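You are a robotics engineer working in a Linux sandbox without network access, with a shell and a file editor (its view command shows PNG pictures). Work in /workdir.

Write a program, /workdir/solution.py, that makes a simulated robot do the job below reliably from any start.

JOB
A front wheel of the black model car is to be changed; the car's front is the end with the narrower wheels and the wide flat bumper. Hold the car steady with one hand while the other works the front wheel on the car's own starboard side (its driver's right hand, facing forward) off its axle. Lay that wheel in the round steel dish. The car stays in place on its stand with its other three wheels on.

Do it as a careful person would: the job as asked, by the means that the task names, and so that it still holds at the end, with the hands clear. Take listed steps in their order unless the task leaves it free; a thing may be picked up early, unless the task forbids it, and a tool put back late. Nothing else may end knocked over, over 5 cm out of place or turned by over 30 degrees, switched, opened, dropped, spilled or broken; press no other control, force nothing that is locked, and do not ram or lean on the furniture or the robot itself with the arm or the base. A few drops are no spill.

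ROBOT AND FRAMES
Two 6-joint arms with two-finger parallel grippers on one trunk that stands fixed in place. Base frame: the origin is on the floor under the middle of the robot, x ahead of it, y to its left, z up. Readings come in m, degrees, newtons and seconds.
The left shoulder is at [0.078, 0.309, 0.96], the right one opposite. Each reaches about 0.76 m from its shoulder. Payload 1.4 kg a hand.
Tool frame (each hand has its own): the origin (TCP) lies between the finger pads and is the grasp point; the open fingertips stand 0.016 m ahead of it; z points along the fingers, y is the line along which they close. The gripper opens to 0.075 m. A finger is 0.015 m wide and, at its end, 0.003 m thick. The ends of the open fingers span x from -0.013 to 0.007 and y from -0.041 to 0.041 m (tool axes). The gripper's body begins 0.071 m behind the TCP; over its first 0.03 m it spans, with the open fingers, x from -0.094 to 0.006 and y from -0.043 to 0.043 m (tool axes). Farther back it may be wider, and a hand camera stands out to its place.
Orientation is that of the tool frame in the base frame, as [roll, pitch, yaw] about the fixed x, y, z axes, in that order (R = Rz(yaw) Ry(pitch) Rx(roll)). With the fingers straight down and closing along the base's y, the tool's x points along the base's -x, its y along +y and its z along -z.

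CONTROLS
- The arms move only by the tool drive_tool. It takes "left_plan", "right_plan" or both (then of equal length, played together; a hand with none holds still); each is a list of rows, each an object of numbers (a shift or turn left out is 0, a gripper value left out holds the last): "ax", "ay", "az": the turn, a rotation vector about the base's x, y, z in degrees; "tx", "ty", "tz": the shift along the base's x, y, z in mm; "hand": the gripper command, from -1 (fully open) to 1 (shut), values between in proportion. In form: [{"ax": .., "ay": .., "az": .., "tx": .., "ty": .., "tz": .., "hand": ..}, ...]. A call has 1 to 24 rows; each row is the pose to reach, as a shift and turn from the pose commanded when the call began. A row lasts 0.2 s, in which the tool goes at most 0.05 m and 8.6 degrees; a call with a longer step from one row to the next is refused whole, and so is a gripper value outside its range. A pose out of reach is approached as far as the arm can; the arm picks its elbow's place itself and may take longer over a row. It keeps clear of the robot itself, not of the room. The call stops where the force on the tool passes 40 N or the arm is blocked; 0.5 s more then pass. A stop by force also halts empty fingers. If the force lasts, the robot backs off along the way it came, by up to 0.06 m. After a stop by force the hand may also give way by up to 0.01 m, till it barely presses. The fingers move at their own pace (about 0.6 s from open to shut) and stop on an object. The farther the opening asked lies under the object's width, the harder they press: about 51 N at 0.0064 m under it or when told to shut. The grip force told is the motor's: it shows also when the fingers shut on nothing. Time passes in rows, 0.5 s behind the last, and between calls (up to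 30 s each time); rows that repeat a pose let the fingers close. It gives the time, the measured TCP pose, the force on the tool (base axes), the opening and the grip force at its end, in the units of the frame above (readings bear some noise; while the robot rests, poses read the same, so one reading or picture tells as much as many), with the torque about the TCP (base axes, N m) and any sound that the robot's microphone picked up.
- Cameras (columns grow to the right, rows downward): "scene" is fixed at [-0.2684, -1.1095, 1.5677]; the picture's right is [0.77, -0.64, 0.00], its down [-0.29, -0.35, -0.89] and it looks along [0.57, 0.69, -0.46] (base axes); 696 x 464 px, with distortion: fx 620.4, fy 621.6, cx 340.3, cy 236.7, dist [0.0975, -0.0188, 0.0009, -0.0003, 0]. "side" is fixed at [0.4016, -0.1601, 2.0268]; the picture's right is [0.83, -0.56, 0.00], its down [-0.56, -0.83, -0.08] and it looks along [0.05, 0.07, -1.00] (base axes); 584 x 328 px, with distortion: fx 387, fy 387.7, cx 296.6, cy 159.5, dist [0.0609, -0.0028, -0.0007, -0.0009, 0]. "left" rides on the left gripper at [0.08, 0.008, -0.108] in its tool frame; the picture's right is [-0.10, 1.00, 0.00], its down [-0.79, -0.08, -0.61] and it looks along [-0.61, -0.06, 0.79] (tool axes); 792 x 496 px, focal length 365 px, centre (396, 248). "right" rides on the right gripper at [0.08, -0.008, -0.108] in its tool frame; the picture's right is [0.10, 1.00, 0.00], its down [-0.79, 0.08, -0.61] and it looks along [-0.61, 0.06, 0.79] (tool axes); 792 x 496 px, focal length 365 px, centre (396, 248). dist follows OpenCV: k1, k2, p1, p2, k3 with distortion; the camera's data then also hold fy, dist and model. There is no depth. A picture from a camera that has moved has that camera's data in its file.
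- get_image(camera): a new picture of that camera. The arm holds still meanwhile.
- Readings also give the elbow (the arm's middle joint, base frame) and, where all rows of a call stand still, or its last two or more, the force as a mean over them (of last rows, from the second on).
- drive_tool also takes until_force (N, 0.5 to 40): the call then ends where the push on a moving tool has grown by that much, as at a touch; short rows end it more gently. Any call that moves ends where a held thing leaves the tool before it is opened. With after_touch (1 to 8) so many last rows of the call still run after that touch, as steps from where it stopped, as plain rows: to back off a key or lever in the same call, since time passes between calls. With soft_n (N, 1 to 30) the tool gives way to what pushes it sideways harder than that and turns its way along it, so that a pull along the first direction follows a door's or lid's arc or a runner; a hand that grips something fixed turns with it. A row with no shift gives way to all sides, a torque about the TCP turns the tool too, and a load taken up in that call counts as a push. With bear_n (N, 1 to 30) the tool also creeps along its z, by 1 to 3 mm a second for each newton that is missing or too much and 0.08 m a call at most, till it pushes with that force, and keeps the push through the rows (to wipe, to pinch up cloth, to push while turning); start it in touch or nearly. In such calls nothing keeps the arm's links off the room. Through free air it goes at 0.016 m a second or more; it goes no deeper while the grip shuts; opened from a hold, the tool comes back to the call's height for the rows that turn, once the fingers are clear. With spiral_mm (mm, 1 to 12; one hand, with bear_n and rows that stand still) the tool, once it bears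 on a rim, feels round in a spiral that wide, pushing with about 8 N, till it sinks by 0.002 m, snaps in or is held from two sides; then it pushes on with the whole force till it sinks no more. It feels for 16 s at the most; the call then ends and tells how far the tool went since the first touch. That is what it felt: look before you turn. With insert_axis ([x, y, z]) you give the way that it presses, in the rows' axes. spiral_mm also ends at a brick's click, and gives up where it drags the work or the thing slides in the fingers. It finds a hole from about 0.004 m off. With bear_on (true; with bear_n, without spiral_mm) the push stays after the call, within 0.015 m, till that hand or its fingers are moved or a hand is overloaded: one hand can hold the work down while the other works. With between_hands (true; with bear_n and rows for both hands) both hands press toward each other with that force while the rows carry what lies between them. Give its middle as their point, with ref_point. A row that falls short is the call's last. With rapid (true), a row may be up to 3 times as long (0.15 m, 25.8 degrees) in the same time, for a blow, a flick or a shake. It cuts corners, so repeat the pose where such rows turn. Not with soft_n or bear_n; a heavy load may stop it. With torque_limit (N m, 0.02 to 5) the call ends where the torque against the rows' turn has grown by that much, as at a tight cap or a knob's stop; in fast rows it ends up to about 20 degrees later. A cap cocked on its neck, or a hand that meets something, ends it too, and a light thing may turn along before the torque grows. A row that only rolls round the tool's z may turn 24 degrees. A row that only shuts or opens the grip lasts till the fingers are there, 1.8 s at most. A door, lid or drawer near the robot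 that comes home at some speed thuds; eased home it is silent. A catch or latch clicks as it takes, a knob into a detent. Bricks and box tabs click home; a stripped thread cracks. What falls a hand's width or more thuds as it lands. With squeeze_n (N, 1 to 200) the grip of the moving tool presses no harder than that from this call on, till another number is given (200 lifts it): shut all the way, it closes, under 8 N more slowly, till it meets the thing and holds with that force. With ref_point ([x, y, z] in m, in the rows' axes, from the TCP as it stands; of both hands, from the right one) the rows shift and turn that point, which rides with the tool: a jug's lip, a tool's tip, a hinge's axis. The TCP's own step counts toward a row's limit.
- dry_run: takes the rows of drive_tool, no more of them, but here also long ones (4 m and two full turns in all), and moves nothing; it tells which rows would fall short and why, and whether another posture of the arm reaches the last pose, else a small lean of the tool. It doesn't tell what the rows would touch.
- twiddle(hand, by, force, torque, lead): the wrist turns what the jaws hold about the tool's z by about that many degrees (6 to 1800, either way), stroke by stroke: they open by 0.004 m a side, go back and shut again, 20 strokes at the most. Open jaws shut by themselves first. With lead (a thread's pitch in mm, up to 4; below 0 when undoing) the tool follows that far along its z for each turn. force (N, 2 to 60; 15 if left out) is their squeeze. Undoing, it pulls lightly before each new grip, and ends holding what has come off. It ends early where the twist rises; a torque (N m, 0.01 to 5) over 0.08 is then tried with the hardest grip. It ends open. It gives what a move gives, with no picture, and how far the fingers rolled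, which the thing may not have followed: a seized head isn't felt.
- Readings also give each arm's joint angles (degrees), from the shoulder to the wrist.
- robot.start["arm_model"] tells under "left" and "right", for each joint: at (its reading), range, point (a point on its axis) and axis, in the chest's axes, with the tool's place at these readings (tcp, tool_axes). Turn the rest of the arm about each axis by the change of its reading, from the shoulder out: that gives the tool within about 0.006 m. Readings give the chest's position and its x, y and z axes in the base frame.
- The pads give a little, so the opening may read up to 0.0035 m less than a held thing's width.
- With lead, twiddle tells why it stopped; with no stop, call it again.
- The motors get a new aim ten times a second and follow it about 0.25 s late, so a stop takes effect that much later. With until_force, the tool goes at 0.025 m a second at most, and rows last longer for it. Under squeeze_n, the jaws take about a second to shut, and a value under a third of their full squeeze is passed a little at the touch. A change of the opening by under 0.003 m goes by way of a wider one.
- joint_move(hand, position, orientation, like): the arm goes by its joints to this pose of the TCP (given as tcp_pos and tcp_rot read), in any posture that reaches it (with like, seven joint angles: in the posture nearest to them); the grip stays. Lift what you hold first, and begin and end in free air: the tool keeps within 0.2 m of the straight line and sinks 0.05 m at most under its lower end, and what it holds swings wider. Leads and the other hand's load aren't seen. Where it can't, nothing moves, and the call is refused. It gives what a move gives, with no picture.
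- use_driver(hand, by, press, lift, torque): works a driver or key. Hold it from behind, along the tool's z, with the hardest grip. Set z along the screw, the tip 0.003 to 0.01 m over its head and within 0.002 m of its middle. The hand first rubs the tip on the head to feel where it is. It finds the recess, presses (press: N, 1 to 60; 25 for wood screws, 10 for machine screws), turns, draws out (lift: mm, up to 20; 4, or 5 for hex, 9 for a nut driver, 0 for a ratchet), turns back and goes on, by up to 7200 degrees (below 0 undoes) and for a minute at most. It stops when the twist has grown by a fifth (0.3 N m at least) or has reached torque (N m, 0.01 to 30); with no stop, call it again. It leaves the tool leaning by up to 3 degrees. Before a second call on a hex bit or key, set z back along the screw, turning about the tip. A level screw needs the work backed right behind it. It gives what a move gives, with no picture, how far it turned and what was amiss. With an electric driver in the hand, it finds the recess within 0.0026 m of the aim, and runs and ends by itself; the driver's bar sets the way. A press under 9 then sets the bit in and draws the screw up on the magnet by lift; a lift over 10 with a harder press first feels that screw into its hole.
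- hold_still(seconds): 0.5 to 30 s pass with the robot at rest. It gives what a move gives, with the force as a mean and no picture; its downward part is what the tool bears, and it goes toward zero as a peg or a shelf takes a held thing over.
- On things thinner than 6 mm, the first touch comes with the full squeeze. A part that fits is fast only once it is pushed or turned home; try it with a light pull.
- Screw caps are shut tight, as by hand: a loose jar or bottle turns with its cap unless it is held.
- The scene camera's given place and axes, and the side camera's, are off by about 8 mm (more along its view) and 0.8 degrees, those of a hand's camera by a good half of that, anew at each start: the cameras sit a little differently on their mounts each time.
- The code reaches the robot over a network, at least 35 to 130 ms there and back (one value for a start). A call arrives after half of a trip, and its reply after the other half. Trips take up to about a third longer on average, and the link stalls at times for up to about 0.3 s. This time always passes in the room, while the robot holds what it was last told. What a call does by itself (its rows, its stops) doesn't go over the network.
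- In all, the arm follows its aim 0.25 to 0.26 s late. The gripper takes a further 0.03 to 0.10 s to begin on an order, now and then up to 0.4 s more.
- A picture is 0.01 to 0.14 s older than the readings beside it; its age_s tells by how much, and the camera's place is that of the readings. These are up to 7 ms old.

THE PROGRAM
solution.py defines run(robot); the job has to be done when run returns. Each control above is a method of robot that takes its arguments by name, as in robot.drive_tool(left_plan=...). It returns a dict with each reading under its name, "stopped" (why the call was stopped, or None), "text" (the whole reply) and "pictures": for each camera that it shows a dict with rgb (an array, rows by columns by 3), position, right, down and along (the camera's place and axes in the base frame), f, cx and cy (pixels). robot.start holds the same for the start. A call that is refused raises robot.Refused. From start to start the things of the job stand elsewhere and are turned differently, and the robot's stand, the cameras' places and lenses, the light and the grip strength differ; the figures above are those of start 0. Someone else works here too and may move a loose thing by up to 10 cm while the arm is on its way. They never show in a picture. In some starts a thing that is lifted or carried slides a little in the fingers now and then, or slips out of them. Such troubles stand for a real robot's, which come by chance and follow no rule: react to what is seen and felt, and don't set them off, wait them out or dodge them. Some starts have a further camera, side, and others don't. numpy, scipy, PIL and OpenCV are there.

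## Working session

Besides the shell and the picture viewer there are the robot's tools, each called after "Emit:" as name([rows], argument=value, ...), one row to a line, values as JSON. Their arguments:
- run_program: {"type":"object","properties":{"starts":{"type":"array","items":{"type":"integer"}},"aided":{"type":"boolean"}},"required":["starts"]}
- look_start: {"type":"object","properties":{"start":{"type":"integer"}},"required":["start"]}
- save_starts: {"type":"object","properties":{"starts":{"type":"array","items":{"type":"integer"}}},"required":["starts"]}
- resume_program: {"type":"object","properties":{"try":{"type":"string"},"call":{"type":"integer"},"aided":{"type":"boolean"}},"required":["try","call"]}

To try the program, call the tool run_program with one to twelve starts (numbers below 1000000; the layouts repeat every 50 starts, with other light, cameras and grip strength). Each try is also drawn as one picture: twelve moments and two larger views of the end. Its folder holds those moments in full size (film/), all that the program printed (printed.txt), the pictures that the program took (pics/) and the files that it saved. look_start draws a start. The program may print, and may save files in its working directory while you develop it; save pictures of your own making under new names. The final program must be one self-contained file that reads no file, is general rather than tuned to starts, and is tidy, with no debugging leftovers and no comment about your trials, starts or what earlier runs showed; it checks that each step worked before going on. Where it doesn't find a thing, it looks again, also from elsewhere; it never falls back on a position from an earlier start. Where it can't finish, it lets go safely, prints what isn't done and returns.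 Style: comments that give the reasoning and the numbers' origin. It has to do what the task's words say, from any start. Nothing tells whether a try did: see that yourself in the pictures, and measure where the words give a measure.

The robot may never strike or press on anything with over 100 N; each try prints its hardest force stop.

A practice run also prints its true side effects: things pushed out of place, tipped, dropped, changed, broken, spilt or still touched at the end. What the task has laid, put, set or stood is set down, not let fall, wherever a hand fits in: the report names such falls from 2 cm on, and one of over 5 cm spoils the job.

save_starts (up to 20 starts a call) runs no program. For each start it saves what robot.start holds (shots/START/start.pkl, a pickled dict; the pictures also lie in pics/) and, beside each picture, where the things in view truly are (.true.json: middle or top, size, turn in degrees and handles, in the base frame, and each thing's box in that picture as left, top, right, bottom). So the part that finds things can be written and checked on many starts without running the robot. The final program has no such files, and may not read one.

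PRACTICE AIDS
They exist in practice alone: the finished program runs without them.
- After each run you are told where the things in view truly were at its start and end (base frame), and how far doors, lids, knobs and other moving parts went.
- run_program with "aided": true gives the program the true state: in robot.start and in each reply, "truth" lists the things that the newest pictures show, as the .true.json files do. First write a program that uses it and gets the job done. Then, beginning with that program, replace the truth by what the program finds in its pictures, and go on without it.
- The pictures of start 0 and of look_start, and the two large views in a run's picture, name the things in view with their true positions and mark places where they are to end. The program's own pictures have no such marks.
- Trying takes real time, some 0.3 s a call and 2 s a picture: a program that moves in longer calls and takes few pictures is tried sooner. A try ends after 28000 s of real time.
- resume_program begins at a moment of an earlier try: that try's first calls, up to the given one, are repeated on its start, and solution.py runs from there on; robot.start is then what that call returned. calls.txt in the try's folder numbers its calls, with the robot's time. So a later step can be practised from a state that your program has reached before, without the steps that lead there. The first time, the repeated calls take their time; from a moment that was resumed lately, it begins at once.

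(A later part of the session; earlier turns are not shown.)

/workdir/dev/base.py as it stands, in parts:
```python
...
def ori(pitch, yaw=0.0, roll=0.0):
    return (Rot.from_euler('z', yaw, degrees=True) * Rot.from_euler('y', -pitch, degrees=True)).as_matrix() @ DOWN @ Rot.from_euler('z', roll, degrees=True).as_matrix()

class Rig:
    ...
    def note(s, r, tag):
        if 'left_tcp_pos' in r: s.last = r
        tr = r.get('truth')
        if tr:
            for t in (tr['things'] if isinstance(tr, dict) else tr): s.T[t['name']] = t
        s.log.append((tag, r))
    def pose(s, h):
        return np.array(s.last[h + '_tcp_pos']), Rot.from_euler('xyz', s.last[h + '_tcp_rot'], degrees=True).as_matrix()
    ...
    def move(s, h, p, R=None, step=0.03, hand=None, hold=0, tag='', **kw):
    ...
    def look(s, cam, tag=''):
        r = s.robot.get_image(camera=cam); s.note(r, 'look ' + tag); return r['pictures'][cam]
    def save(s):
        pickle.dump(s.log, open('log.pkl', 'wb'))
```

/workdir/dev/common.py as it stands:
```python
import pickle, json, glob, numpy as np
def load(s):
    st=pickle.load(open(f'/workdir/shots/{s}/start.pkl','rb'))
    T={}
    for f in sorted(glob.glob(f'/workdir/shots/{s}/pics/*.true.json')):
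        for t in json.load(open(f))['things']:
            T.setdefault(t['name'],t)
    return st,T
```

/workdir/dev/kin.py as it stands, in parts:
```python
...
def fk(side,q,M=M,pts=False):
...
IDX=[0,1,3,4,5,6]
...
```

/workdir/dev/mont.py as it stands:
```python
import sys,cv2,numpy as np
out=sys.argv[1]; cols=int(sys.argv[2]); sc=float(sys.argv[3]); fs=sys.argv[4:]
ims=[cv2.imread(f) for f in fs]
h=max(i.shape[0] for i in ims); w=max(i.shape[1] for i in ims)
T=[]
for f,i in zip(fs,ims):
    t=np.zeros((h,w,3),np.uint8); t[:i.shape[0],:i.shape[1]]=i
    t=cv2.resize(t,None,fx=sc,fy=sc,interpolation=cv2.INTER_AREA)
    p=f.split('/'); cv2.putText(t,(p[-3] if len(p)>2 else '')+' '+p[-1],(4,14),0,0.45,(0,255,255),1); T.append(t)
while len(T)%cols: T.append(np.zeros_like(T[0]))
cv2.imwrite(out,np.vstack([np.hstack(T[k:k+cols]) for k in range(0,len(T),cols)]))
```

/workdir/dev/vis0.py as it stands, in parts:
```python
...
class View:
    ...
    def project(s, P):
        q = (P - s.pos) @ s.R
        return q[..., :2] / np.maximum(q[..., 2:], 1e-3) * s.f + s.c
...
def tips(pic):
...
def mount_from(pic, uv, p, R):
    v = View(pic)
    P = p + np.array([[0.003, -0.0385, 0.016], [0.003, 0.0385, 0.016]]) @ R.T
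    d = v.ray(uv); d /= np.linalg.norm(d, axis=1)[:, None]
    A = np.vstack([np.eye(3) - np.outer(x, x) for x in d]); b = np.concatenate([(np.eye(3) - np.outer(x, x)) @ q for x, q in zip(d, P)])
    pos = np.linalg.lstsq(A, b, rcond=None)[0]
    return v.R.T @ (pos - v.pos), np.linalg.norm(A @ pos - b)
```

Emit:
run_program(starts=[3], aided=true)

```text
start 3: the program ran to its end; ended at 43 s after 58 calls; force stops 0; side effects: wheel front right is still touched; picture: runs/006_start3/film.png
truly, at the start (base frame, m): model car middle [0.584, 0.069, 0.936], turned -90.0 degrees; right front axle middle [0.472, -0.047, 0.896], turned to -0.0 degrees (shut 0.0, open 360.0); steel parts dish middle [0.603, -0.398, 0.871], turned -8.0 degrees; front wheel middle [0.478, -0.047, 0.896], turned -86.0 degrees; pliers middle [0.496, -0.177, 0.857], turned -153.0 degrees; body clip middle [0.531, -0.096, 0.914], turned -65.0 degrees; pliers handle middle [0.489, -0.208, 0.858], turned to 0.0 degrees (shut 0.0, open 32.0); right body post middle [0.535, -0.095, 0.909], turned to -0.0 degrees (shut -90.0, open 90.0); right front battery strap middle [0.499, 0.04, 0.895], turned -90.0 degrees; right battery plug middle [0.494, 0.06, 0.907], turned 3.0 degrees; car power switch middle [0.54, 0.037, 0.915], slid to 0.0 (shut 0.0, open 0.004); pack A connector middle [0.493, 0.084, 0.907], turned to -0.0 degrees (shut 0.0, open 40.0); rear wheel middle [0.462, 0.244, 0.901], turned -86.0 degrees; battery pack middle [0.488, 0.098, 0.9], turned -87.0 degrees; body clip middle [0.624, -0.087, 0.914], turned -144.0 degrees; left body post middle [0.626, -0.091, 0.909], turned to -0.0 degrees (shut -90.0, open 90.0)
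truly, at the end (base frame, m): model car middle [0.557, 0.057, 0.936], turned -101.0 degrees; right front axle middle [0.424, -0.038, 0.896], turned to -1.1 degrees (shut 0.0, open 360.0); steel parts dish middle [0.603, -0.398, 0.871], turned -8.0 degrees; front wheel middle [0.43, -0.038, 0.896], turned -86.0 degrees; right steering knuckle middle [0.435, -0.037, 0.896], turned to 12.1 degrees (shut -14.0, open 14.0); right body post middle [0.477, -0.095, 0.909], turned to -0.0 degrees (shut -90.0, open 90.0); red battery lead middle [0.461, 0.035, 0.908]; right front battery strap middle [0.467, 0.045, 0.895], turned -101.0 degrees; right battery plug middle [0.467, 0.065, 0.907], turned -8.0 degrees; car power switch middle [0.507, 0.034, 0.915], slid to 0.0 (shut 0.0, open 0.004); pack A connector middle [0.47, 0.09, 0.907], turned to -0.0 degrees (shut 0.0, open 40.0); battery pack middle [0.468, 0.104, 0.9], turned -98.0 degrees; pliers middle [0.496, -0.177, 0.857], turned -153.0 degrees; left body post middle [0.566, -0.109, 0.909], turned to 0.0 degrees (shut -90.0, open 90.0); cooling fan middle [0.548, 0.075, 0.916], turned to 0.0 degrees (shut 0.0, open 360.0); car stand middle [0.57, 0.067, 0.863], turned -90.0 degrees
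truly, parts that move: right front axle turns from 0 (shut) to 360 (open) degrees: -0 at the start, -1.1 to 2.1 on the way, -1.1 at the end; pliers handle turns from 0 (shut) to 32 (open) degrees: 0 at the start, 0 to 0 on the way, 0 at the end; right body post turns from -90 (shut) to 90 (open) degrees: -0 at the start, -0 to -0 on the way, -0 at the end; car power switch slides from 0 (shut) to 4 (open) mm: 0 at the start, 0 to 0 on the way, 0 at the end; pack A connector turns from 0 (shut) to 40 (open) degrees: -0 at the start, -0 to -0 on the way, -0 at the end; left body post turns from -90 (shut) to 90 (open) degrees: -0 at the start, -0 to -0 on the way, 0 at the end; right steering knuckle turns from -14 (shut) to 14 (open) degrees: 0 at the start, -0.4 to 12.1 on the way, 12.1 at the end; cooling fan turns from 0 (shut) to 360 (open) degrees: 0 at the start, 0 to 0 on the way, 0 at the end
  1.9  3.6] [ 0.1 -0.2 -0.1] F [-0.5, -0.2, 2.6] T [0.03, 0.17, 0.02] w 0.0688 56.7 None []
pull right t 29.6 pos [ 0.468  -0.0384  0.9108] err [4.3 3.8 3.5] [ 0.4 -0.5  0.1] F [4.0, 3.8, 1.1] T [-0.12, 0.4, 0.0] w 0.0688 56.2 None []
{'model car': ([0.584, 0.069, 0.936], -90.0), 'front wheel': ([0.478, -0.047, 0.896], -87.0)}
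pull right t 31.1 pos [ 0.4671 -0.0379  0.9112] err [9.4 4.6 3.9] [ 1.2 -1.2  0.1] F [6.6, 4.0, -0.1] T [-0.05, 0.26, 0.03] w 0.0688 56.6 None []
{'model car': ([0.584, 0.069, 0.936], -90.0), 'front wheel': ([0.478, -0.047, 0.896], -87.0)}
pull right t 32.6 pos [ 0.4644 -0.0368  0.9113] err [12.7  6.1  4. ] [ 2.1 -1.5 -0.2] F [8.4, 4.2, 0.6] T [0.02, 0.23, 0.04] w 0.0688 57.0 None []
{'model car': ([0.583, 0.069, 0.936], -91.0), 'front wheel': ([0.476, -0.046, 0.896], -87.0)}
pull right t 34.0 pos [ 0.4582 -0.0358  0.9112] err [12.5  7.5  3.9] [ 2.4 -1.7 -0.1] F [9.3, 3.3, 0.4] T [0.06, 0.14, 0.03] w 0.0688 56.2 None []
{'model car': ([0.58, 0.067, 0.936], -92.0), 'front wheel': ([0.47, -0.045, 0.896], -87.0)}
pull right t 35.5 pos [ 0.4492 -0.0334  0.9113] err [ 9.5 10.3  4. ] [ 2.5 -1.6  0.3] F [6.3, 4.2, 0.1] T [0.1, -0.17, 0.08] w 0.0688 56.6 None []
{'model car': ([0.576, 0.066, 0.936], -95.0), 'front wheel': ([0.46, -0.042, 0.896], -86.0)}
pull right t 37.0 pos [ 0.4441 -0.032   0.9112] err [10.4 12.1  3.9] [ 2.8 -1.6  0.6] F [7.5, 5.6, -0.6] T [0.09, -0.09, 0.03] w 0.0688 56.2 None []
{'model car': ([0.573, 0.064, 0.936], -96.0), 'front wheel': ([0.455, -0.041, 0.896], -86.0)}
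pull right t 38.5 pos [ 0.4378 -0.0306  0.9111] err [10.1 13.8  3.8] [ 3.1 -1.5  0.7] F [7.9, 5.1, 0.3] T [0.1, -0.07, 0.12] w 0.0688 56.4 None []
{'model car': ([0.569, 0.063, 0.936], -97.0), 'front wheel': ([0.449, -0.039, 0.896], -86.0)}
pull right t 40.0 pos [ 0.4315 -0.0297  0.9113] err [ 9.8 15.1  4. ] [ 3.3 -1.4  0.9] F [6.9, 5.5, 0.0] T [0.15, -0.07, 0.09] w 0.0688 55.9 None []
{'model car': ([0.565, 0.061, 0.936], -99.0), 'front wheel': ([0.443, -0.039, 0.896], -86.0)}
pull right t 41.5 pos [ 0.4254 -0.0291  0.9111] err [ 9.7 16.1  3.8] [ 3.5 -1.4  1.1] F [8.1, 5.2, 0.1] T [0.15, -0.11, 0.14] w 0.0688 56.8 None []
{'model car': ([0.562, 0.059, 0.936], -100.0), 'front wheel': ([0.437, -0.038, 0.896], -86.0)}
pull right t 43.0 pos [ 0.4186 -0.0288  0.9112] err [ 8.8 16.8  3.9] [ 3.8 -1.3  1.2] F [7.8, 5.3, 0.5] T [0.12, -0.13, 0.12] w 0.0688 56.8 None []
{'model car': ([0.557, 0.057, 0.936], -101.0), 'front wheel': ([0.43, -0.038, 0.896], -86.0)}
```

```bash
cd /workdir; head -40 runs/006_start3/printed.txt | cut -c1-130; R=runs/006_start3/pics; Q=($(ls $R/*right.png | tail -n +2)); S=($(ls $R/*scene.png | tail -n +2)); python3 dev/mont.py pics/m1.png 2 0.9 ${Q[0]} ${Q[1]} ${Q[4]} ${Q[6]} ${Q[7]} ${S[0]}
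```

```text
 right t 2.6 pos [ 0.3604 -0.1492  1.0786] err [ 0.4  0.8 -1.4] [ 0.2  0.7 -0.4] F [3.4, 2.8, 4.2] T [0.02, 0.11, 0.03] w 0.075 0.
[[296.6552 195.    ]
 [503.2143 213.    ]] [-0.0009  0.0016  0.009 ] 0.0001919398399508258
 right t 4.8 pos [ 0.3599 -0.0544  0.8998] err [1.7 0.1 3.8] [ 0.6 -0.1  0.2] F [-0.6, -2.3, 3.5] T [-0.09, 0.08, 0.1] w 0.075 0.0
settle right t 5.5 pos [ 0.3596 -0.0541  0.8954] err [0.5 0.4 3.2] [ 0.5 -0.1  0.3] F [0.4, -0.7, 2.8] T [-0.08, 0.06, 0.01] w 0.0
settle right t 6.3 pos [ 0.3606 -0.0552  0.895 ] err [ 0.5 -0.4  2.3] [0.4 0.  0.1] F [0.7, 1.1, 1.2] T [-0.06, 0.05, -0.02] w 0.0
settle right t 7.1 pos [ 0.3598 -0.0544  0.8949] err [-0.4 -0.3  1.3] [0.5 0.  0.3] F [-0.4, -0.9, 1.1] T [-0.03, -0.01, 0.03] w 0
settle right t 7.9 pos [ 0.3601 -0.0546  0.8949] err [-0.9 -0.5  0.3] [0.4 0.  0.2] F [-2.2, -2.9, 0.6] T [0.0, 0.04, 0.04] w 0.07
settled [-0.6 -0.2 -1.1]
FACE 0.1 [ 0.5379  9.78   18.3595] 0.6396421790122986
settle right t 9.8 pos [ 0.401  -0.0412  0.9151] err [-1.1  0.3  1. ] [ 0.6 -0.4  0. ] F [-4.1, -6.5, 0.1] T [0.09, -0.05, 0.03] w
settle right t 10.6 pos [ 0.4011 -0.0416  0.9153] err [-1.2  0.7  1.9] [ 0.5 -0.3 -0.1] F [-3.5, -2.7, 0.1] T [0.05, -0.06, -0.04]
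settle right t 11.4 pos [ 0.401  -0.0416  0.9151] err [-1.4  1.2  2.5] [ 0.5 -0.3 -0.1] F [-1.6, -1.9, 0.7] T [0.02, 0.01, -0.01] 
settle right t 12.2 pos [ 0.4013 -0.0419  0.915 ] err [-1.3  1.3  3.1] [ 0.5 -0.3 -0.1] F [-1.4, -1.0, 0.9] T [0.07, 0.01, -0.04] 
settled [0.1 0.2 0.6]
FACE 0.06 [ 2.8307  8.3782 16.761 ] 0.7221770882606506
settle right t 13.7 pos [ 0.431  -0.0448  0.9102] err [-3.7 -1.9  0.5] [-0.1  0.1 -0.3] F [-5.5, -5.1, 0.3] T [-0.01, 0.0, -0.06] 
settle right t 14.5 pos [ 0.4353 -0.0403  0.9134] err [-1.6 -0.2  1.4] [ 0.3 -0.3 -0.3] F [-2.0, -2.6, -0.3] T [0.08, -0.06, -0.03
settle right t 15.3 pos [ 0.4353 -0.0403  0.9135] err [0.1 0.9 2.1] [ 0.3 -0.3 -0.3] F [0.4, -0.1, 0.1] T [0.04, -0.06, -0.01] w 0
settle right t 16.1 pos [ 0.434  -0.0408  0.9121] err [0.5 1.6 1.4] [ 0.2 -0.1 -0.3] F [2.5, 2.3, 0.6] T [0.0, 0.01, -0.02] w 0.07
settled [ 0.6  0.8 -0.7]
FACE 0.03 [ 0.1045  8.7495 16.8609] 0.7391760945320129
settle right t 17.0 pos [ 0.4392 -0.0431  0.9116] err [-3.  -1.   0.1] [ 0.1  0.  -0.2] F [-4.0, -3.0, -0.7] T [-0.02, 0.0, -0.03]
settle right t 17.8 pos [ 0.4432 -0.0394  0.914 ] err [-2.1  0.4  1.4] [ 0.4 -0.4 -0.3] F [-3.5, -4.1, -0.3] T [0.05, -0.05, -0.03
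settle right t 18.6 pos [ 0.4436 -0.0401  0.9141] err [-1.2  0.6  2.5] [ 0.4 -0.4 -0.3] F [-2.0, -1.9, -0.7] T [0.04, -0.02, -0.02
settle right t 19.4 pos [ 0.4435 -0.0401  0.9142] err [-0.5  1.   3.7] [ 0.4 -0.4 -0.3] F [-1.2, 0.4, 0.4] T [0.01, -0.01, -0.04] 
settled [0.8 0.4 1.3]
FACE 0.018 [ 3.4865  7.8474 15.8369] 0.7255440950393677
settle right t 20.5 pos [ 0.4561 -0.0419  0.9087] err [-3.4 -0.4  0.6] [-0.   0.1 -0.3] F [-4.5, -3.1, -0.2] T [0.0, -0.02, -0.03]
settle right t 21.3 pos [ 0.4604 -0.0392  0.9141] err [-1.8  1.1  3.1] [ 0.5 -0.5 -0.2] F [-4.0, -2.4, 0.3] T [0.04, -0.06, -0.06]
settle right t 22.1 pos [ 0.4605 -0.0394  0.9139] err [-0.4  2.2  5. ] [ 0.5 -0.4 -0.2] F [-1.0, -0.4, 1.1] T [-0.01, 0.03, -0.02]
settle right t 22.9 pos [ 0.4594 -0.0404  0.9119] err [-0.2  2.2  4.8] [ 0.4 -0.3 -0.3] F [2.3, 3.0, 0.5] T [-0.03, 0.07, -0.01] w
settled [0.4 0.2 0.1]
FACE 0.005 [ 0.7204  7.7623 15.8153] 0.845149576663971
settle right t 23.9 pos [ 0.465  -0.0432  0.9058] err [-4.4 -1.1 -1.2] [-0.1  0.4 -0.3] F [-4.5, -4.0, 0.1] T [-0.02, 0.01, -0.04]
settle right t 24.6 pos [ 0.4714 -0.0385  0.9146] err [-1.9  0.5  2.2] [ 0.5 -0.4 -0.2] F [-5.9, -5.3, -1.3] T [0.11, -0.11, -0.06
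settle right t 25.4 pos [ 0.4711 -0.0381  0.9147] err [-0.2  2.1  4.8] [ 0.5 -0.4 -0.2] F [0.3, 0.6, 1.0] T [-0.03, 0.02, -0.01] w
settle right t 26.2 pos [ 0.4694 -0.0402  0.9111] err [-0.2  1.6  3.8] [ 0.3 -0.2 -0.2] F [0.2, 1.5, 1.9] T [-0.05, 0.04, -0.08] w
settled [ 0.2 -0.4 -0.7]
FACE -0.008 [ 1.2385  7.8441 15.7735] 0.8468738794326782
```

View /workdir/pics/m1.png

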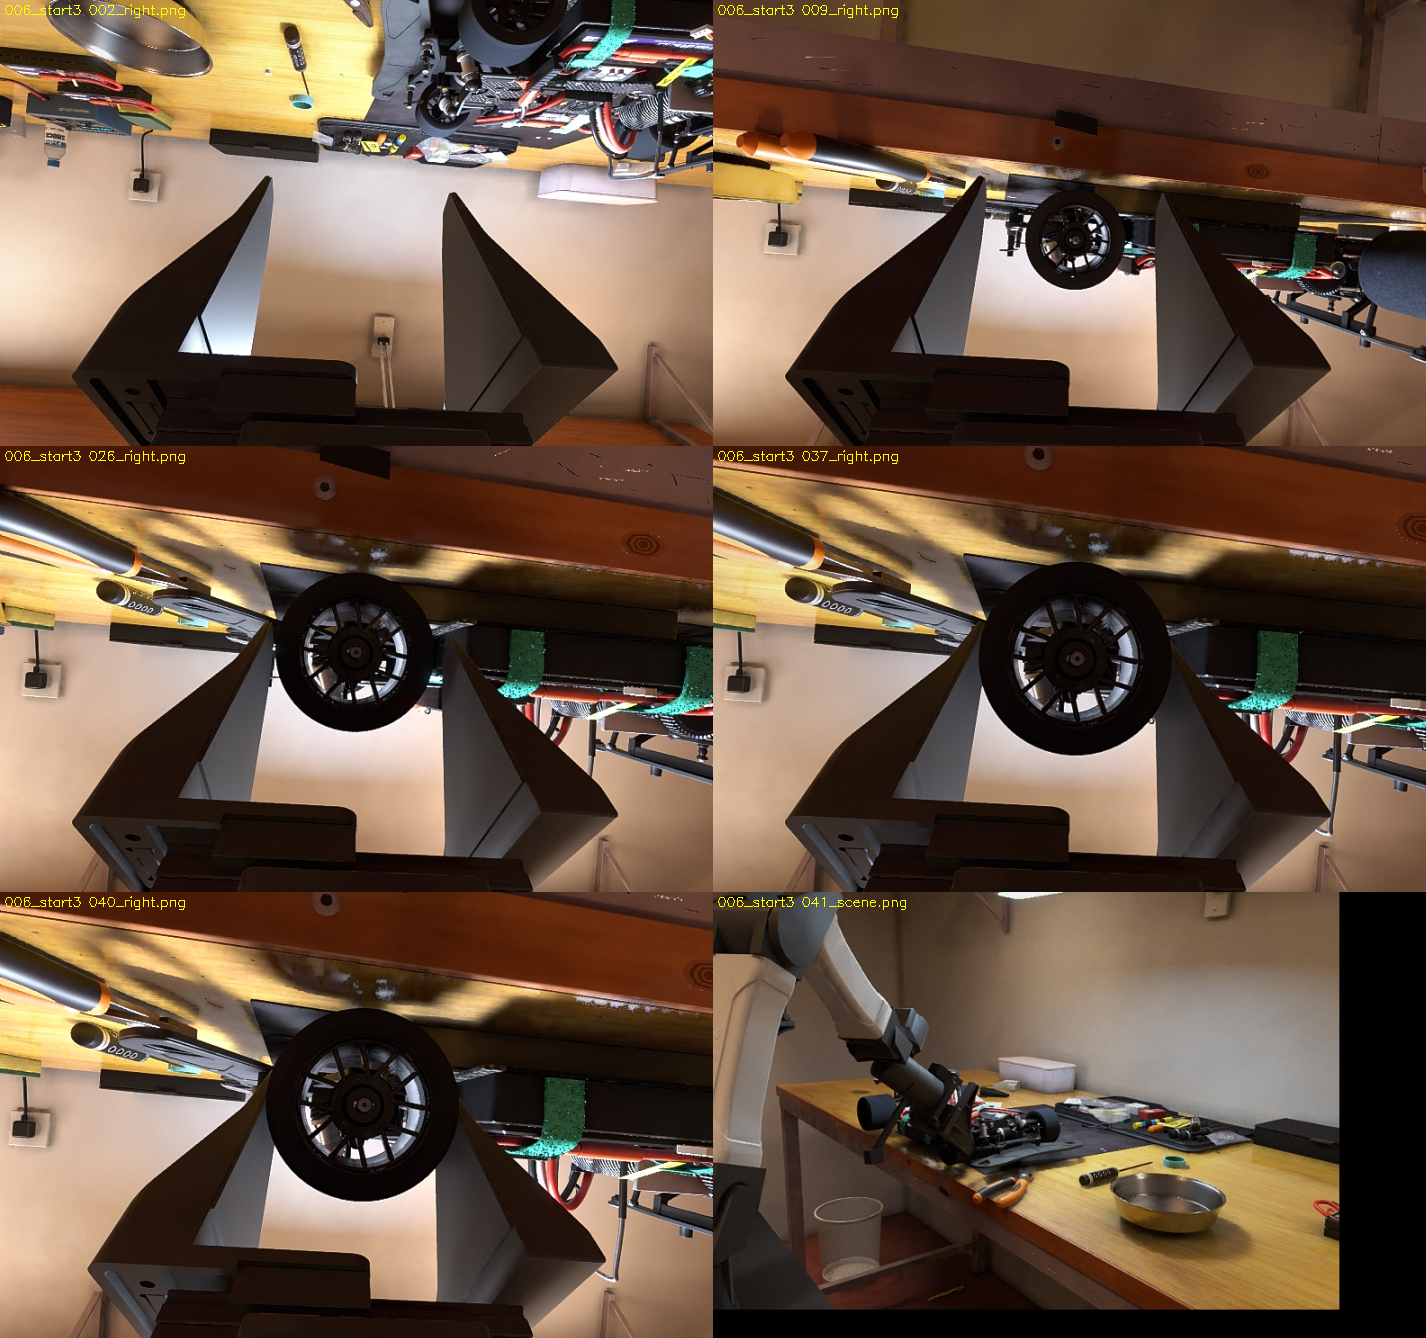

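```bash
cd /workdir/dev && cat > sfm.py <<'E'
import pickle,cv2,numpy as np,itertools
exec(open('base.py').read()); exec(open('vis0.py').read())
from scipy.optimize import least_squares
L=pickle.load(open('../runs/005_start25/log.pkl','rb'))
for i,(tag,r) in enumerate(L):
    if tag.startswith('look'):
        c=list(r['pictures'])[0]
        print(i,c,[(t['name'],t['box']) for t in r['truth'] if 'box' in t and any(k in t['name'] for k in ('post','switch','fan','front wheel'))])
E
python3 sfm.py; cd ..; python3 -c "
import cv2,numpy as np
def crop(f,x0,y0,x1,y1,s=3):
    a=cv2.imread(f)[y0:y1,x0:x1]; a=(255*(cv2.resize(a,None,fx=s,fy=s,interpolation=cv2.INTER_CUBIC)/255.)**0.7).astype(np.uint8)
    for x in range((x0//50+1)*50,x1,50): cv2.line(a,((x-x0)*s,0),((x-x0)*s,8),(0,255,255)); cv2.putText(a,str(x),((x-x0)*s,20),0,0.45,(0,255,255))
    for y in range((y0//50+1)*50,y1,50): cv2.line(a,(0,(y-y0)*s),(8,(y-y0)*s),(0,255,255)); cv2.putText(a,str(y),(10,(y-y0)*s),0,0.45,(0,255,255))
    return a
cv2.imwrite('pics/z.png',np.vstack([crop('runs/005_start25/pics/013_left.png',100,0,530,240),crop('runs/005_start25/pics/024_left.png',300,0,730,200)]))
"
```

```text
3 left []
5 left []
7 left []
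9 left []
11 left []
13 left []
15 left []
17 left []
19 left []
21 left []
25 right []
27 right []
29 right []
31 right []
33 right []
```

View /workdir/pics/z.png

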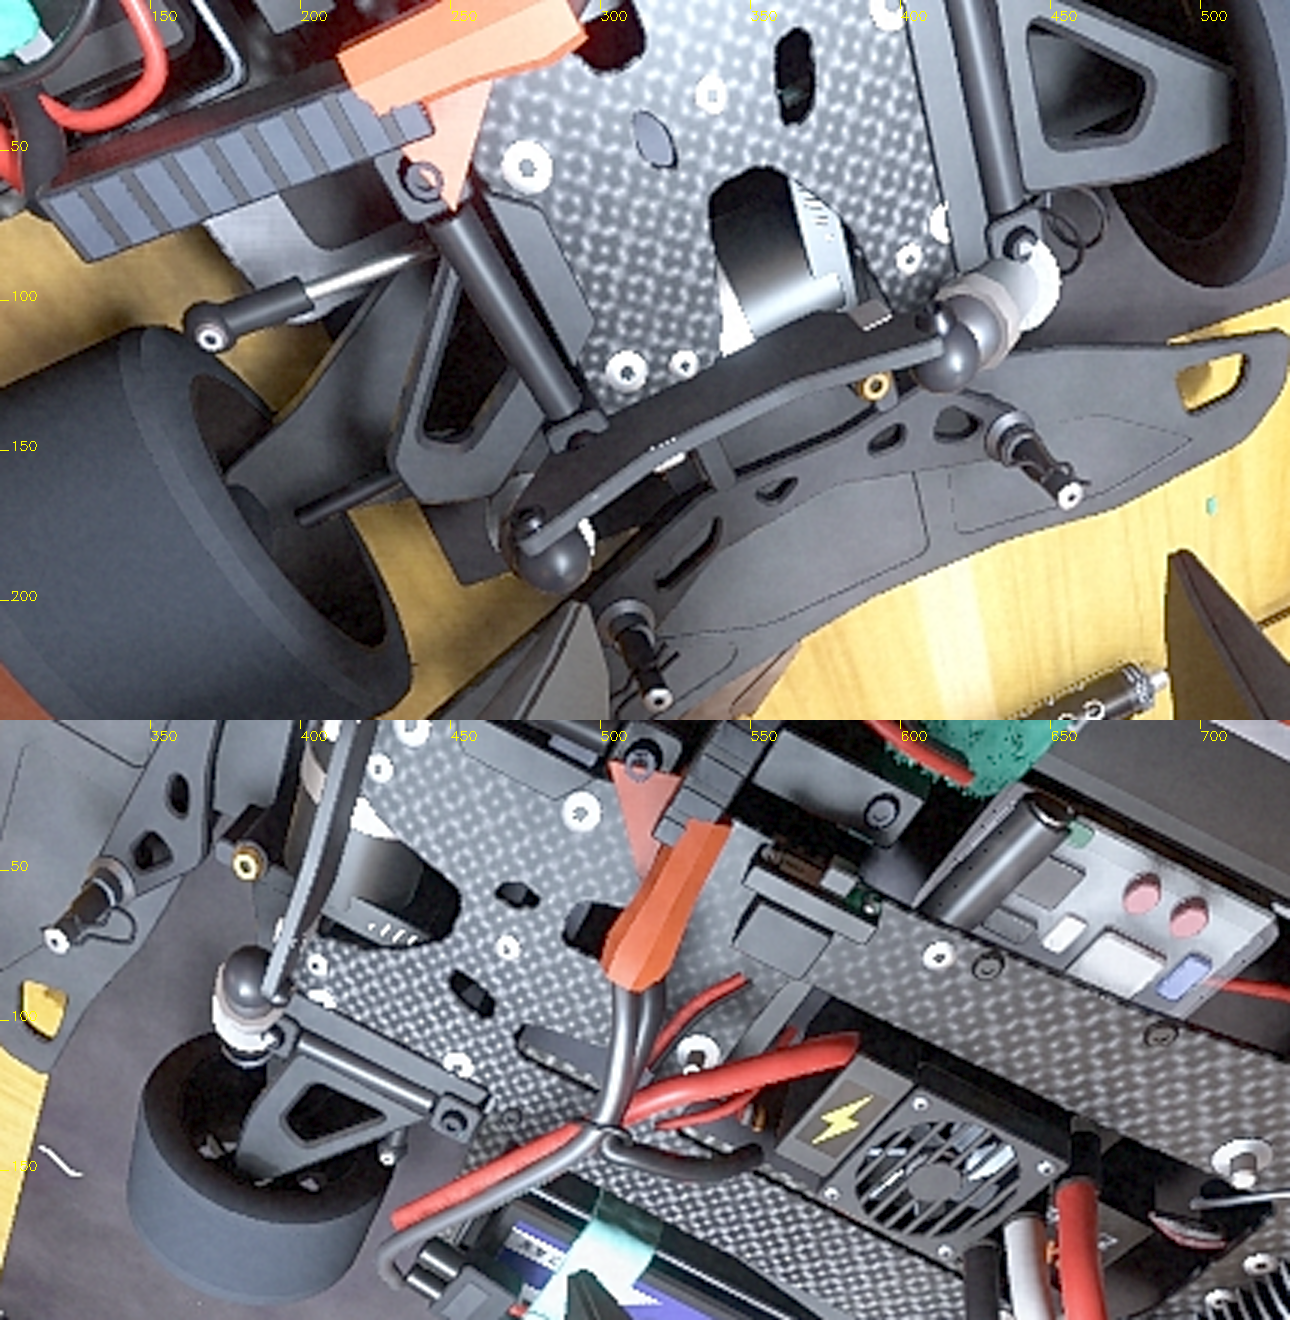

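```bash
cd /workdir; cat > dev/crop.py <<'E'
import cv2,numpy as np
def crop(f,x0,y0,x1,y1,s=3,g=0.7):
    a=(cv2.imread(f) if isinstance(f,str) else f)[y0:y1,x0:x1]; a=(255*(cv2.resize(a,None,fx=s,fy=s,interpolation=cv2.INTER_CUBIC)/255.)**g).astype(np.uint8)
    for x in range((x0//50+1)*50,x1,50): cv2.line(a,((x-x0)*s,0),((x-x0)*s,8),(0,255,255)); cv2.putText(a,str(x),((x-x0)*s,20),0,0.45,(0,255,255))
    for y in range((y0//50+1)*50,y1,50): cv2.line(a,(0,(y-y0)*s),(8,(y-y0)*s),(0,255,255)); cv2.putText(a,str(y),(10,(y-y0)*s),0,0.45,(0,255,255))
    return a
E
cd dev; python3 -c "
from crop import *
cv2.imwrite('../pics/z.png',np.vstack([crop('../runs/005_start25/pics/039_right.png',310,0,740,290),crop('../runs/005_start25/pics/032_right.png',290,0,720,150)]))
"
```

```text
(no output)
```

View /workdir/pics/z.png

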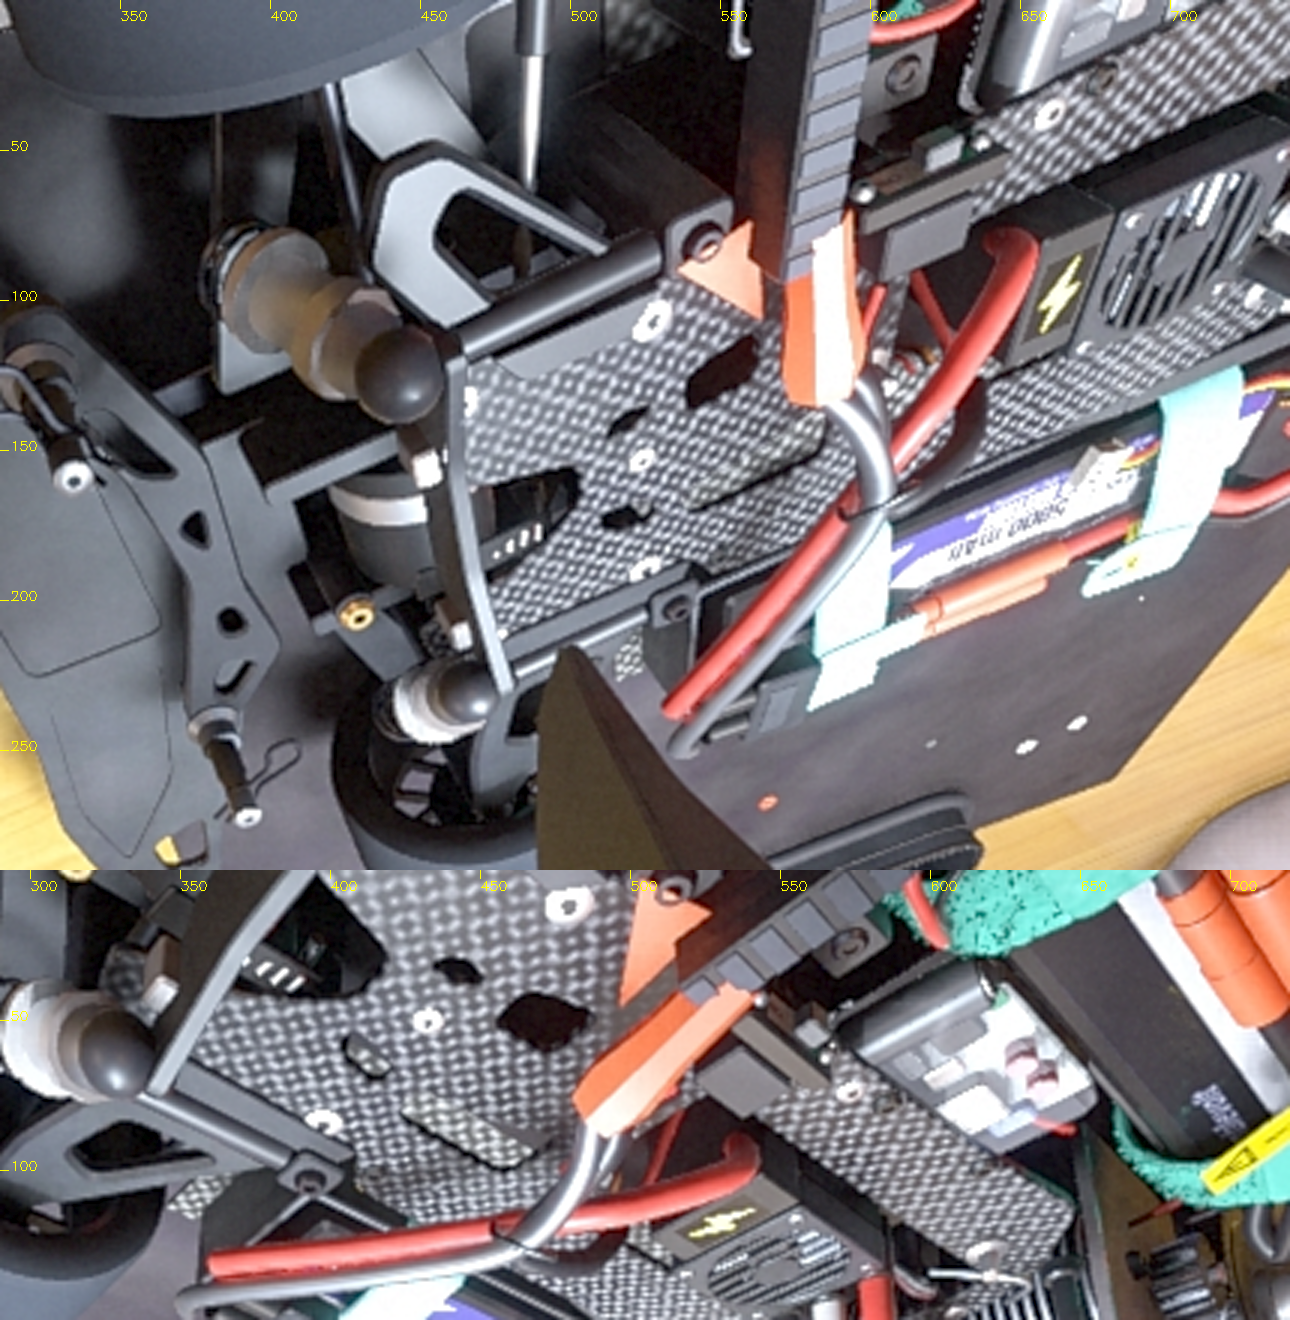

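```bash
cd /workdir/dev && cat > sfm.py <<'E'
import pickle,cv2,numpy as np,json
exec(open('base.py').read()); exec(open('vis0.py').read())
from scipy.optimize import least_squares
np.set_printoptions(precision=1,suppress=True)
O={'013_left':((100,0),dict(A=(526,167),C=(711,96),B=(888,10),D=(627,372),E=(684,365),F=(910,259),brass=(875,386),lpost=(1071,494),rpost=(657,699),sball=(552,556),pball=(944,360),ofo=(381,112),oro=(339,53),hs=(420,180))),
'024_left':((300,-240),dict(A=(580,813),C=(508,946),B=(458,1066),D=(411,728),E=(379,769),F=(317,965),brass=(245,865),lpost=(57,941),pball=(252,976),fan=(935,1183),ofo=(690,820),oro=(731,827),oin=(635,988),knot=(603,1135),hs=(641,764),hp=(451,1119),side=(938,957),bolt=(835,1120),sidep=(1243,1160))),
'039_right':((310,0),dict(A=(654,318),C=(641,460),B=(645,570),brass=(356,615),lpost=(247,817),rpost=(72,479),sball=(400,375),pball=(467,693),ofo=(783,283),oro=(852,212),oin=(825,398),knot=(870,508),hs=(705,245),hp=(678,605),side=(1049,114),bolt=(1060,292),fan=(1180,248))),
'032_right':((290,-290),dict(A=(568,906),C=(428,1020),B=(323,1123),pball=(112,1058),ofo=(683,990),oro=(755,997),oin=(600,1128),knot=(515,1240),hs=(674,890),hp=(309,1181),side=(848,1091),bolt=(720,1222),fan=(777,1268),sidep=(985,1252)))}
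names=sorted({n for o in O.values() for n in o[1]})
w=np.array([0.428,0.003,0.896]); RC=Rot.from_euler('z',3.6,degrees=True).as_matrix()
V={}
for k in O:
    p=json.load(open(f'../runs/005_start25/pics/{k}.json')); p['rgb']=cv2.imread(f'../runs/005_start25/pics/{k}.png')[...,::-1]; V[k]=View(p); V[k].p0=V[k].pos.copy(); V[k].R0=V[k].R.copy()
def f(x):
    P=dict(zip(names,x[24:].reshape(-1,3)/1000+w)); r=[]
    for i,k in enumerate(O):
        v=V[k]; d=x[6*i:6*i+6]; v.pos=v.p0+d[:3]/1000; v.R=Rot.from_rotvec(d[3:],degrees=True).as_matrix()@v.R0
        r+=list(d[:3]/15)+list(d[3:]/3)
        for n,uv in O[k][1].items(): r+=list(v.project(P[n])-(np.array(uv)/3+O[k][0]))
    r+=list((P['rpost']-w-[.057,-.048,0])[:2]*2000)+list((P['lpost']-w-[.148,-.044,0])[:2]*2000)+list((P['fan']-w-[.094,.133,.027])*[2000,2000,500])+[(P['rpost'][2]-P['lpost'][2])*2000,(P['rpost'][2]-w[2]-0.023)*500]
    for n in 'BCDEF': r.append((P[n][2]-P['A'][2])*1000)
    return np.array(r)
x=np.r_[np.zeros(24),np.tile([100,30,15],len(names))].astype(float)
s=least_squares(f,x,loss='soft_l1'); print(s.cost,s.x[:24].reshape(4,6))
for n,p in zip(names,s.x[24:].reshape(-1,3)): print(n,p@RC)
f(s.x)
T=[]
for k in O:
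    X,Y=np.meshgrid(np.arange(-20,200,0.33),np.arange(-60,160,0.33)); P=np.stack([X,Y,np.full_like(X,s.x[24:].reshape(-1,3)[0,2])],-1)/1000@RC.T+w
    uv=V[k].project(P).astype(np.float32); a=cv2.remap(np.ascontiguousarray(V[k].rgb[...,::-1]),uv[...,0],uv[...,1],1)
    for t in range(-40,200,20): cv2.putText(a,str(t),(int((t+20)/.33),12),0,0.4,(0,255,255)); cv2.putText(a,str(t),(0,int((t+60)/.33)),0,0.4,(0,255,255))
    T.append(a)
cv2.imwrite('../pics/z.png',np.hstack(T[:2]))
E
python3 sfm.py
```

```text
42.50457217525989 [[-4.4 -5.8 -0.8  0.6  1.4  1.4]
 [ 7.4  2.3  6.  -0.1  2.1  1.5]
 [ 5.7 -8.2 -2.8  0.8  3.  -0.5]
 [ 4.5 -9.1 -7.4  0.5  2.5  0.2]]
A [77.3 38.1 16.8]
B [132.6  37.   17.7]
C [104.6  36.4  16.8]
D [77.2  5.8 16.9]
E [85.8  2.6 16.6]
F [126.9   1.9  16.6]
bolt [ 99.7 104.7  26.4]
brass [115.9 -18.6  13. ]
fan [102.2 126.8  26.2]
hp [142.   41.3  22.3]
hs [64.4 43.3 21.5]
knot [118.   68.6  35.8]
lpost [145.  -53.3  24. ]
ofo [68.4 51.7 28.2]
oin [91.  59.2 33.1]
oro [63.9 60.1 28.7]
pball [122.9  -6.7  34. ]
rpost [ 53.9 -51.4  23.9]
sball [53.3 -7.  33.5]
side [ 72.9 101.9  16.5]
sidep [ 79.1 165.6  18.3]
```

View /workdir/pics/z.png

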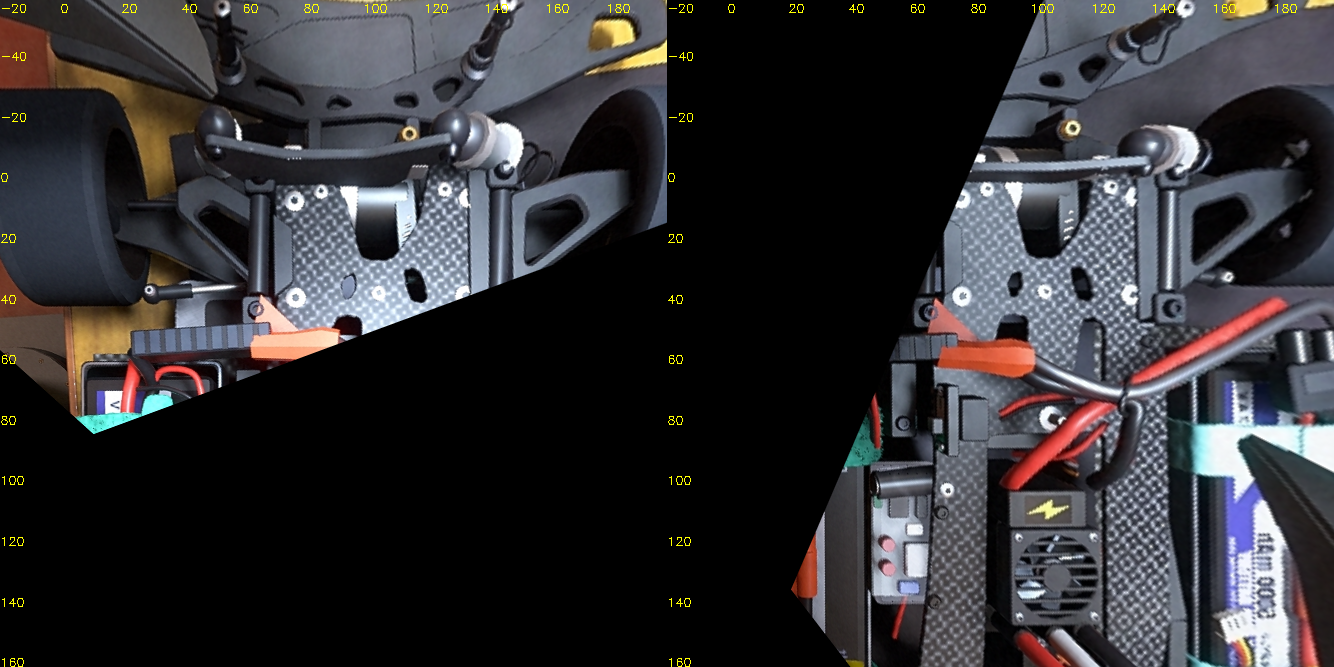

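```bash
cd /workdir/dev && cat > stiff.py <<'E'
import pickle,re,sys
from kin import *
np.set_printoptions(precision=2,suppress=True,linewidth=200)
def jac(side,q,M):
    p,R=fk(side,q,M); J=[]
    for i in IDX:
        q2=np.array(q,float); q2[i]+=0.01; p2,R2=fk(side,q2,M)
        J.append(np.r_[p2-p,Rot.from_matrix(R2@R.T).as_rotvec()]/np.radians(0.01))
    return np.array(J).T
for run in sys.argv[1:]:
    L=pickle.load(open(f'../runs/{run}/log.pkl','rb')); Mm=L[0][1]['arm_model']
    mv=[r for t,r in L[1:] if 'left_tcp_pos' in r]
    lines=[l for l in open(f'../runs/{run}/printed.txt') if ' err ' in l]
    D={'left':[],'right':[]}
    for r,l in zip(mv,lines):
        side='left' if 'left t' in l else 'right'
        a=re.search(r'err \[(.*?)\] \[(.*?)\]',l); e=np.array(a[1].split(),float)/1000; er=np.array(a[2].split(),float)
        q=np.array(r[side+'_joint angles']); p,R=fk(side,q,Mm); J=jac(side,q,Mm)
        dq=np.linalg.solve(J,np.r_[e,np.radians(er)]); tau=J.T@np.r_[r[side+'_contact_force'],r[side+'_torque']]
        D[side].append((dq,tau))
    for side,d in D.items():
        if len(d)<5: continue
        dq=np.array([x[0] for x in d]); tau=np.array([x[1] for x in d])
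        for i in range(6):
            k,b=np.polyfit(tau[:,i],dq[:,i],1); print(run,side,i,'K',round(1/k,1),'bias deg',round(np.degrees(b),2),'corr',round(np.corrcoef(dq[:,i],tau[:,i])[0,1],2),'tau range',tau[:,i].min().round(2),tau[:,i].max().round(2),'dq',np.degrees([dq[:,i].min(),dq[:,i].max()]))
E
python3 stiff.py 006_start3 005_start25
```

```text
006_start3 right 0 K 444.5 bias deg 0.06 corr 0.18 tau range -1.13 0.59 dq [-0.71  0.34]
006_start3 right 1 K -68.3 bias deg -0.16 corr -0.46 tau range -1.06 0.81 dq [-0.69  1.64]
006_start3 right 2 K 146.9 bias deg -0.08 corr 0.96 tau range -3.18 2.65 dq [-1.47  0.7 ]
006_start3 right 3 K 59.2 bias deg -0.47 corr 0.7 tau range -1.87 1.45 dq [-3.76  0.75]
006_start3 right 4 K 38.8 bias deg -0.25 corr 0.55 tau range -0.43 0.59 dq [-2.06  0.46]
006_start3 right 5 K 161.0 bias deg 0.3 corr 0.19 tau range -0.22 0.28 dq [-0.29  0.75]
005_start25 left 0 K 189.0 bias deg -0.0 corr 0.48 tau range -0.77 0.78 dq [-0.28  0.59]
005_start25 left 1 K -169.5 bias deg 0.3 corr -0.33 tau range -0.38 2.19 dq [-1.38  1.2 ]
005_start25 left 2 K 263.2 bias deg 0.04 corr 0.35 tau range -1.34 3.32 dq [-1.23  1.89]
005_start25 left 3 K 871.0 bias deg -0.07 corr 0.14 tau range -1.21 2.81 dq [-0.84  1.32]
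005_start25 left 4 K 468.1 bias deg 0.01 corr 0.05 tau range -0.26 0.21 dq [-0.45  0.53]
005_start25 left 5 K 49.7 bias deg 0.18 corr 0.51 tau range -0.42 0.11 dq [-0.4   0.83]
005_start25 right 0 K -131.6 bias deg 0.19 corr -0.85 tau range -0.24 0.67 dq [-0.14  0.37]
005_start25 right 1 K -316.4 bias deg 0.16 corr -0.33 tau range -1.92 1.99 dq [-0.75  1.5 ]
005_start25 right 2 K 1294.2 bias deg -0.02 corr 0.2 tau range -3.5 3.58 dq [-1.26  0.43]
005_start25 right 3 K -1110.7 bias deg 0.09 corr -0.29 tau range -3.54 3.25 dq [-0.46  0.99]
005_start25 right 4 K 41.5 bias deg 0.33 corr 0.62 tau range -0.28 0.09 dq [-0.19  0.56]
005_start25 right 5 K -1217.6 bias deg 0.26 corr -0.05 tau range -0.45 0.54 dq [-0.33  0.63]
```

```bash
cd /workdir && cat > dev/ik0.py <<'E'
from scipy.optimize import least_squares
class Chain:
    def __init__(s, start, side):
        m = start['arm_model'][side]
        s.live = [i for i, a in enumerate(m['axis']) if np.any(a)]
        ch = np.array(start['chest position'])
        s.axis = [np.array(m['axis'][i]) / np.linalg.norm(m['axis'][i]) for i in s.live]
        s.point = [np.array(m['point'][i]) + ch for i in s.live]
        s.at = np.array(m['at'])[s.live]; s.range = np.array(m['range'], float)[s.live]
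        s.tcp = np.array(m['tcp']) + ch; s.R = Rot.from_matrix(np.array(m['tool_axes']).T).as_matrix()
    def fk(s, q):
        R, t = np.eye(3), np.zeros(3)
        for a, p, d in zip(s.axis, s.point, np.radians(q - s.at)):
            Ri = Rot.from_rotvec(a * d).as_matrix(); t = t + R @ (p - Ri @ p); R = R @ Ri
        return R @ s.tcp + t, R @ s.R
    def ik(s, p, R):
        def f(q):
            a, A = s.fk(q); return np.r_[(a - p) * 1000, Rot.from_matrix(A @ R.T).as_rotvec(degrees=True) * 3]
        r = least_squares(f, np.array([0, 40, 80, 30, 90, 0.]), bounds=s.range.T)
        return r.x, np.linalg.norm(r.fun)
    def azimuth(s, p):
        d = p - s.point[0]; return np.degrees(np.arctan2(d[1], d[0]))

def settle(g, h, p, R, tol=0.0012, n=3, hand=None):
    for i in range(n):
        q, Q = g.pose(h)
        e = p - q
        if np.linalg.norm(e) < tol: break
        g.move(h, g.cmd[h][0] + e * (1 if i == 0 else 0.6), R, step=0.012, tag='settle', hand=hand)
    print('settled', np.round((g.pose(h)[0] - p) * 1000, 1))
def state(g):
    g.look('side')
    print([(t['name'],t['centre'], t.get('yaw'), t.get('tilt')) for t in g.log[-1][1]['truth'] if t['name'] in ('model car', 'front wheel')], 'L', g.last['left_tcp_pos'], g.last['left_contact_force'])
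E
cat dev/base.py dev/vis0.py dev/ik0.py - > solution.py <<'E'

def run(robot):
    np.set_printoptions(precision=4, suppress=True)
    g = Rig(robot)
    w = np.array(g.T['front wheel']['centre'])
    RC = Rot.from_euler('z', 3.6, degrees=True).as_matrix(); a = RC[:, 0]
    g.move('right', [0.36, -0.15, 1.08], ori(55, 0)); pic = g.look('right')
    uv = tips(pic); m, res = mount_from(pic, uv, *g.pose('right')); print(uv, m, res)
    g.move('left', [0.36, 0.17, 1.08], ori(55, 0)); pic = g.look('left')
    uv = tips(pic); ml, res = mount_from(pic, uv, *g.pose('left')); print(uv, ml, res)
    g.move('left', [0.37, 0.15, 1.08], ori(28, -15)); pic = g.look('left')
    R = ori(55, 3.6)
    g.move('right', w - a * 0.12, R)
    ch = Chain(robot.start, 'left')
    spot = w + RC @ [0.088, 0.024, 0.016]
    for pitch in range(25, 70, 3):
        RL = ori(pitch, ch.azimuth(spot), 45)
        q, e = ch.ik(spot + [0, 0, 0.05], RL)
        if e < 0.5 and q[2] > 38: break
    print(pitch, q)
    tcp = spot - RL[:, 2] * 0.016
    g.move('left', tcp - RL[:, 2] * 0.15 + [0, 0, 0.02], RL); g.look('left')
    g.move('left', tcp - RL[:, 2] * 0.08 + [0, 0, 0.02], RL); g.look('left')
    g.move('left', tcp - RL[:, 2] * 0.03 + [0, 0, 0.02], RL); g.look('left')
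    g.move('left', tcp + [0, 0, 0.025], RL, hand=1, hold=2); g.look('left'); g.look('scene')
    r = robot.drive_tool(left_plan=[{}] * 24, bear_n=20, bear_on=True, insert_axis=[0, 0, -1]); g.note(r, 'bear'); print(r['text'])
    g.look('left'); g.look('scene'); state(g)
    g.save()
E
```

```text
(no output)
```

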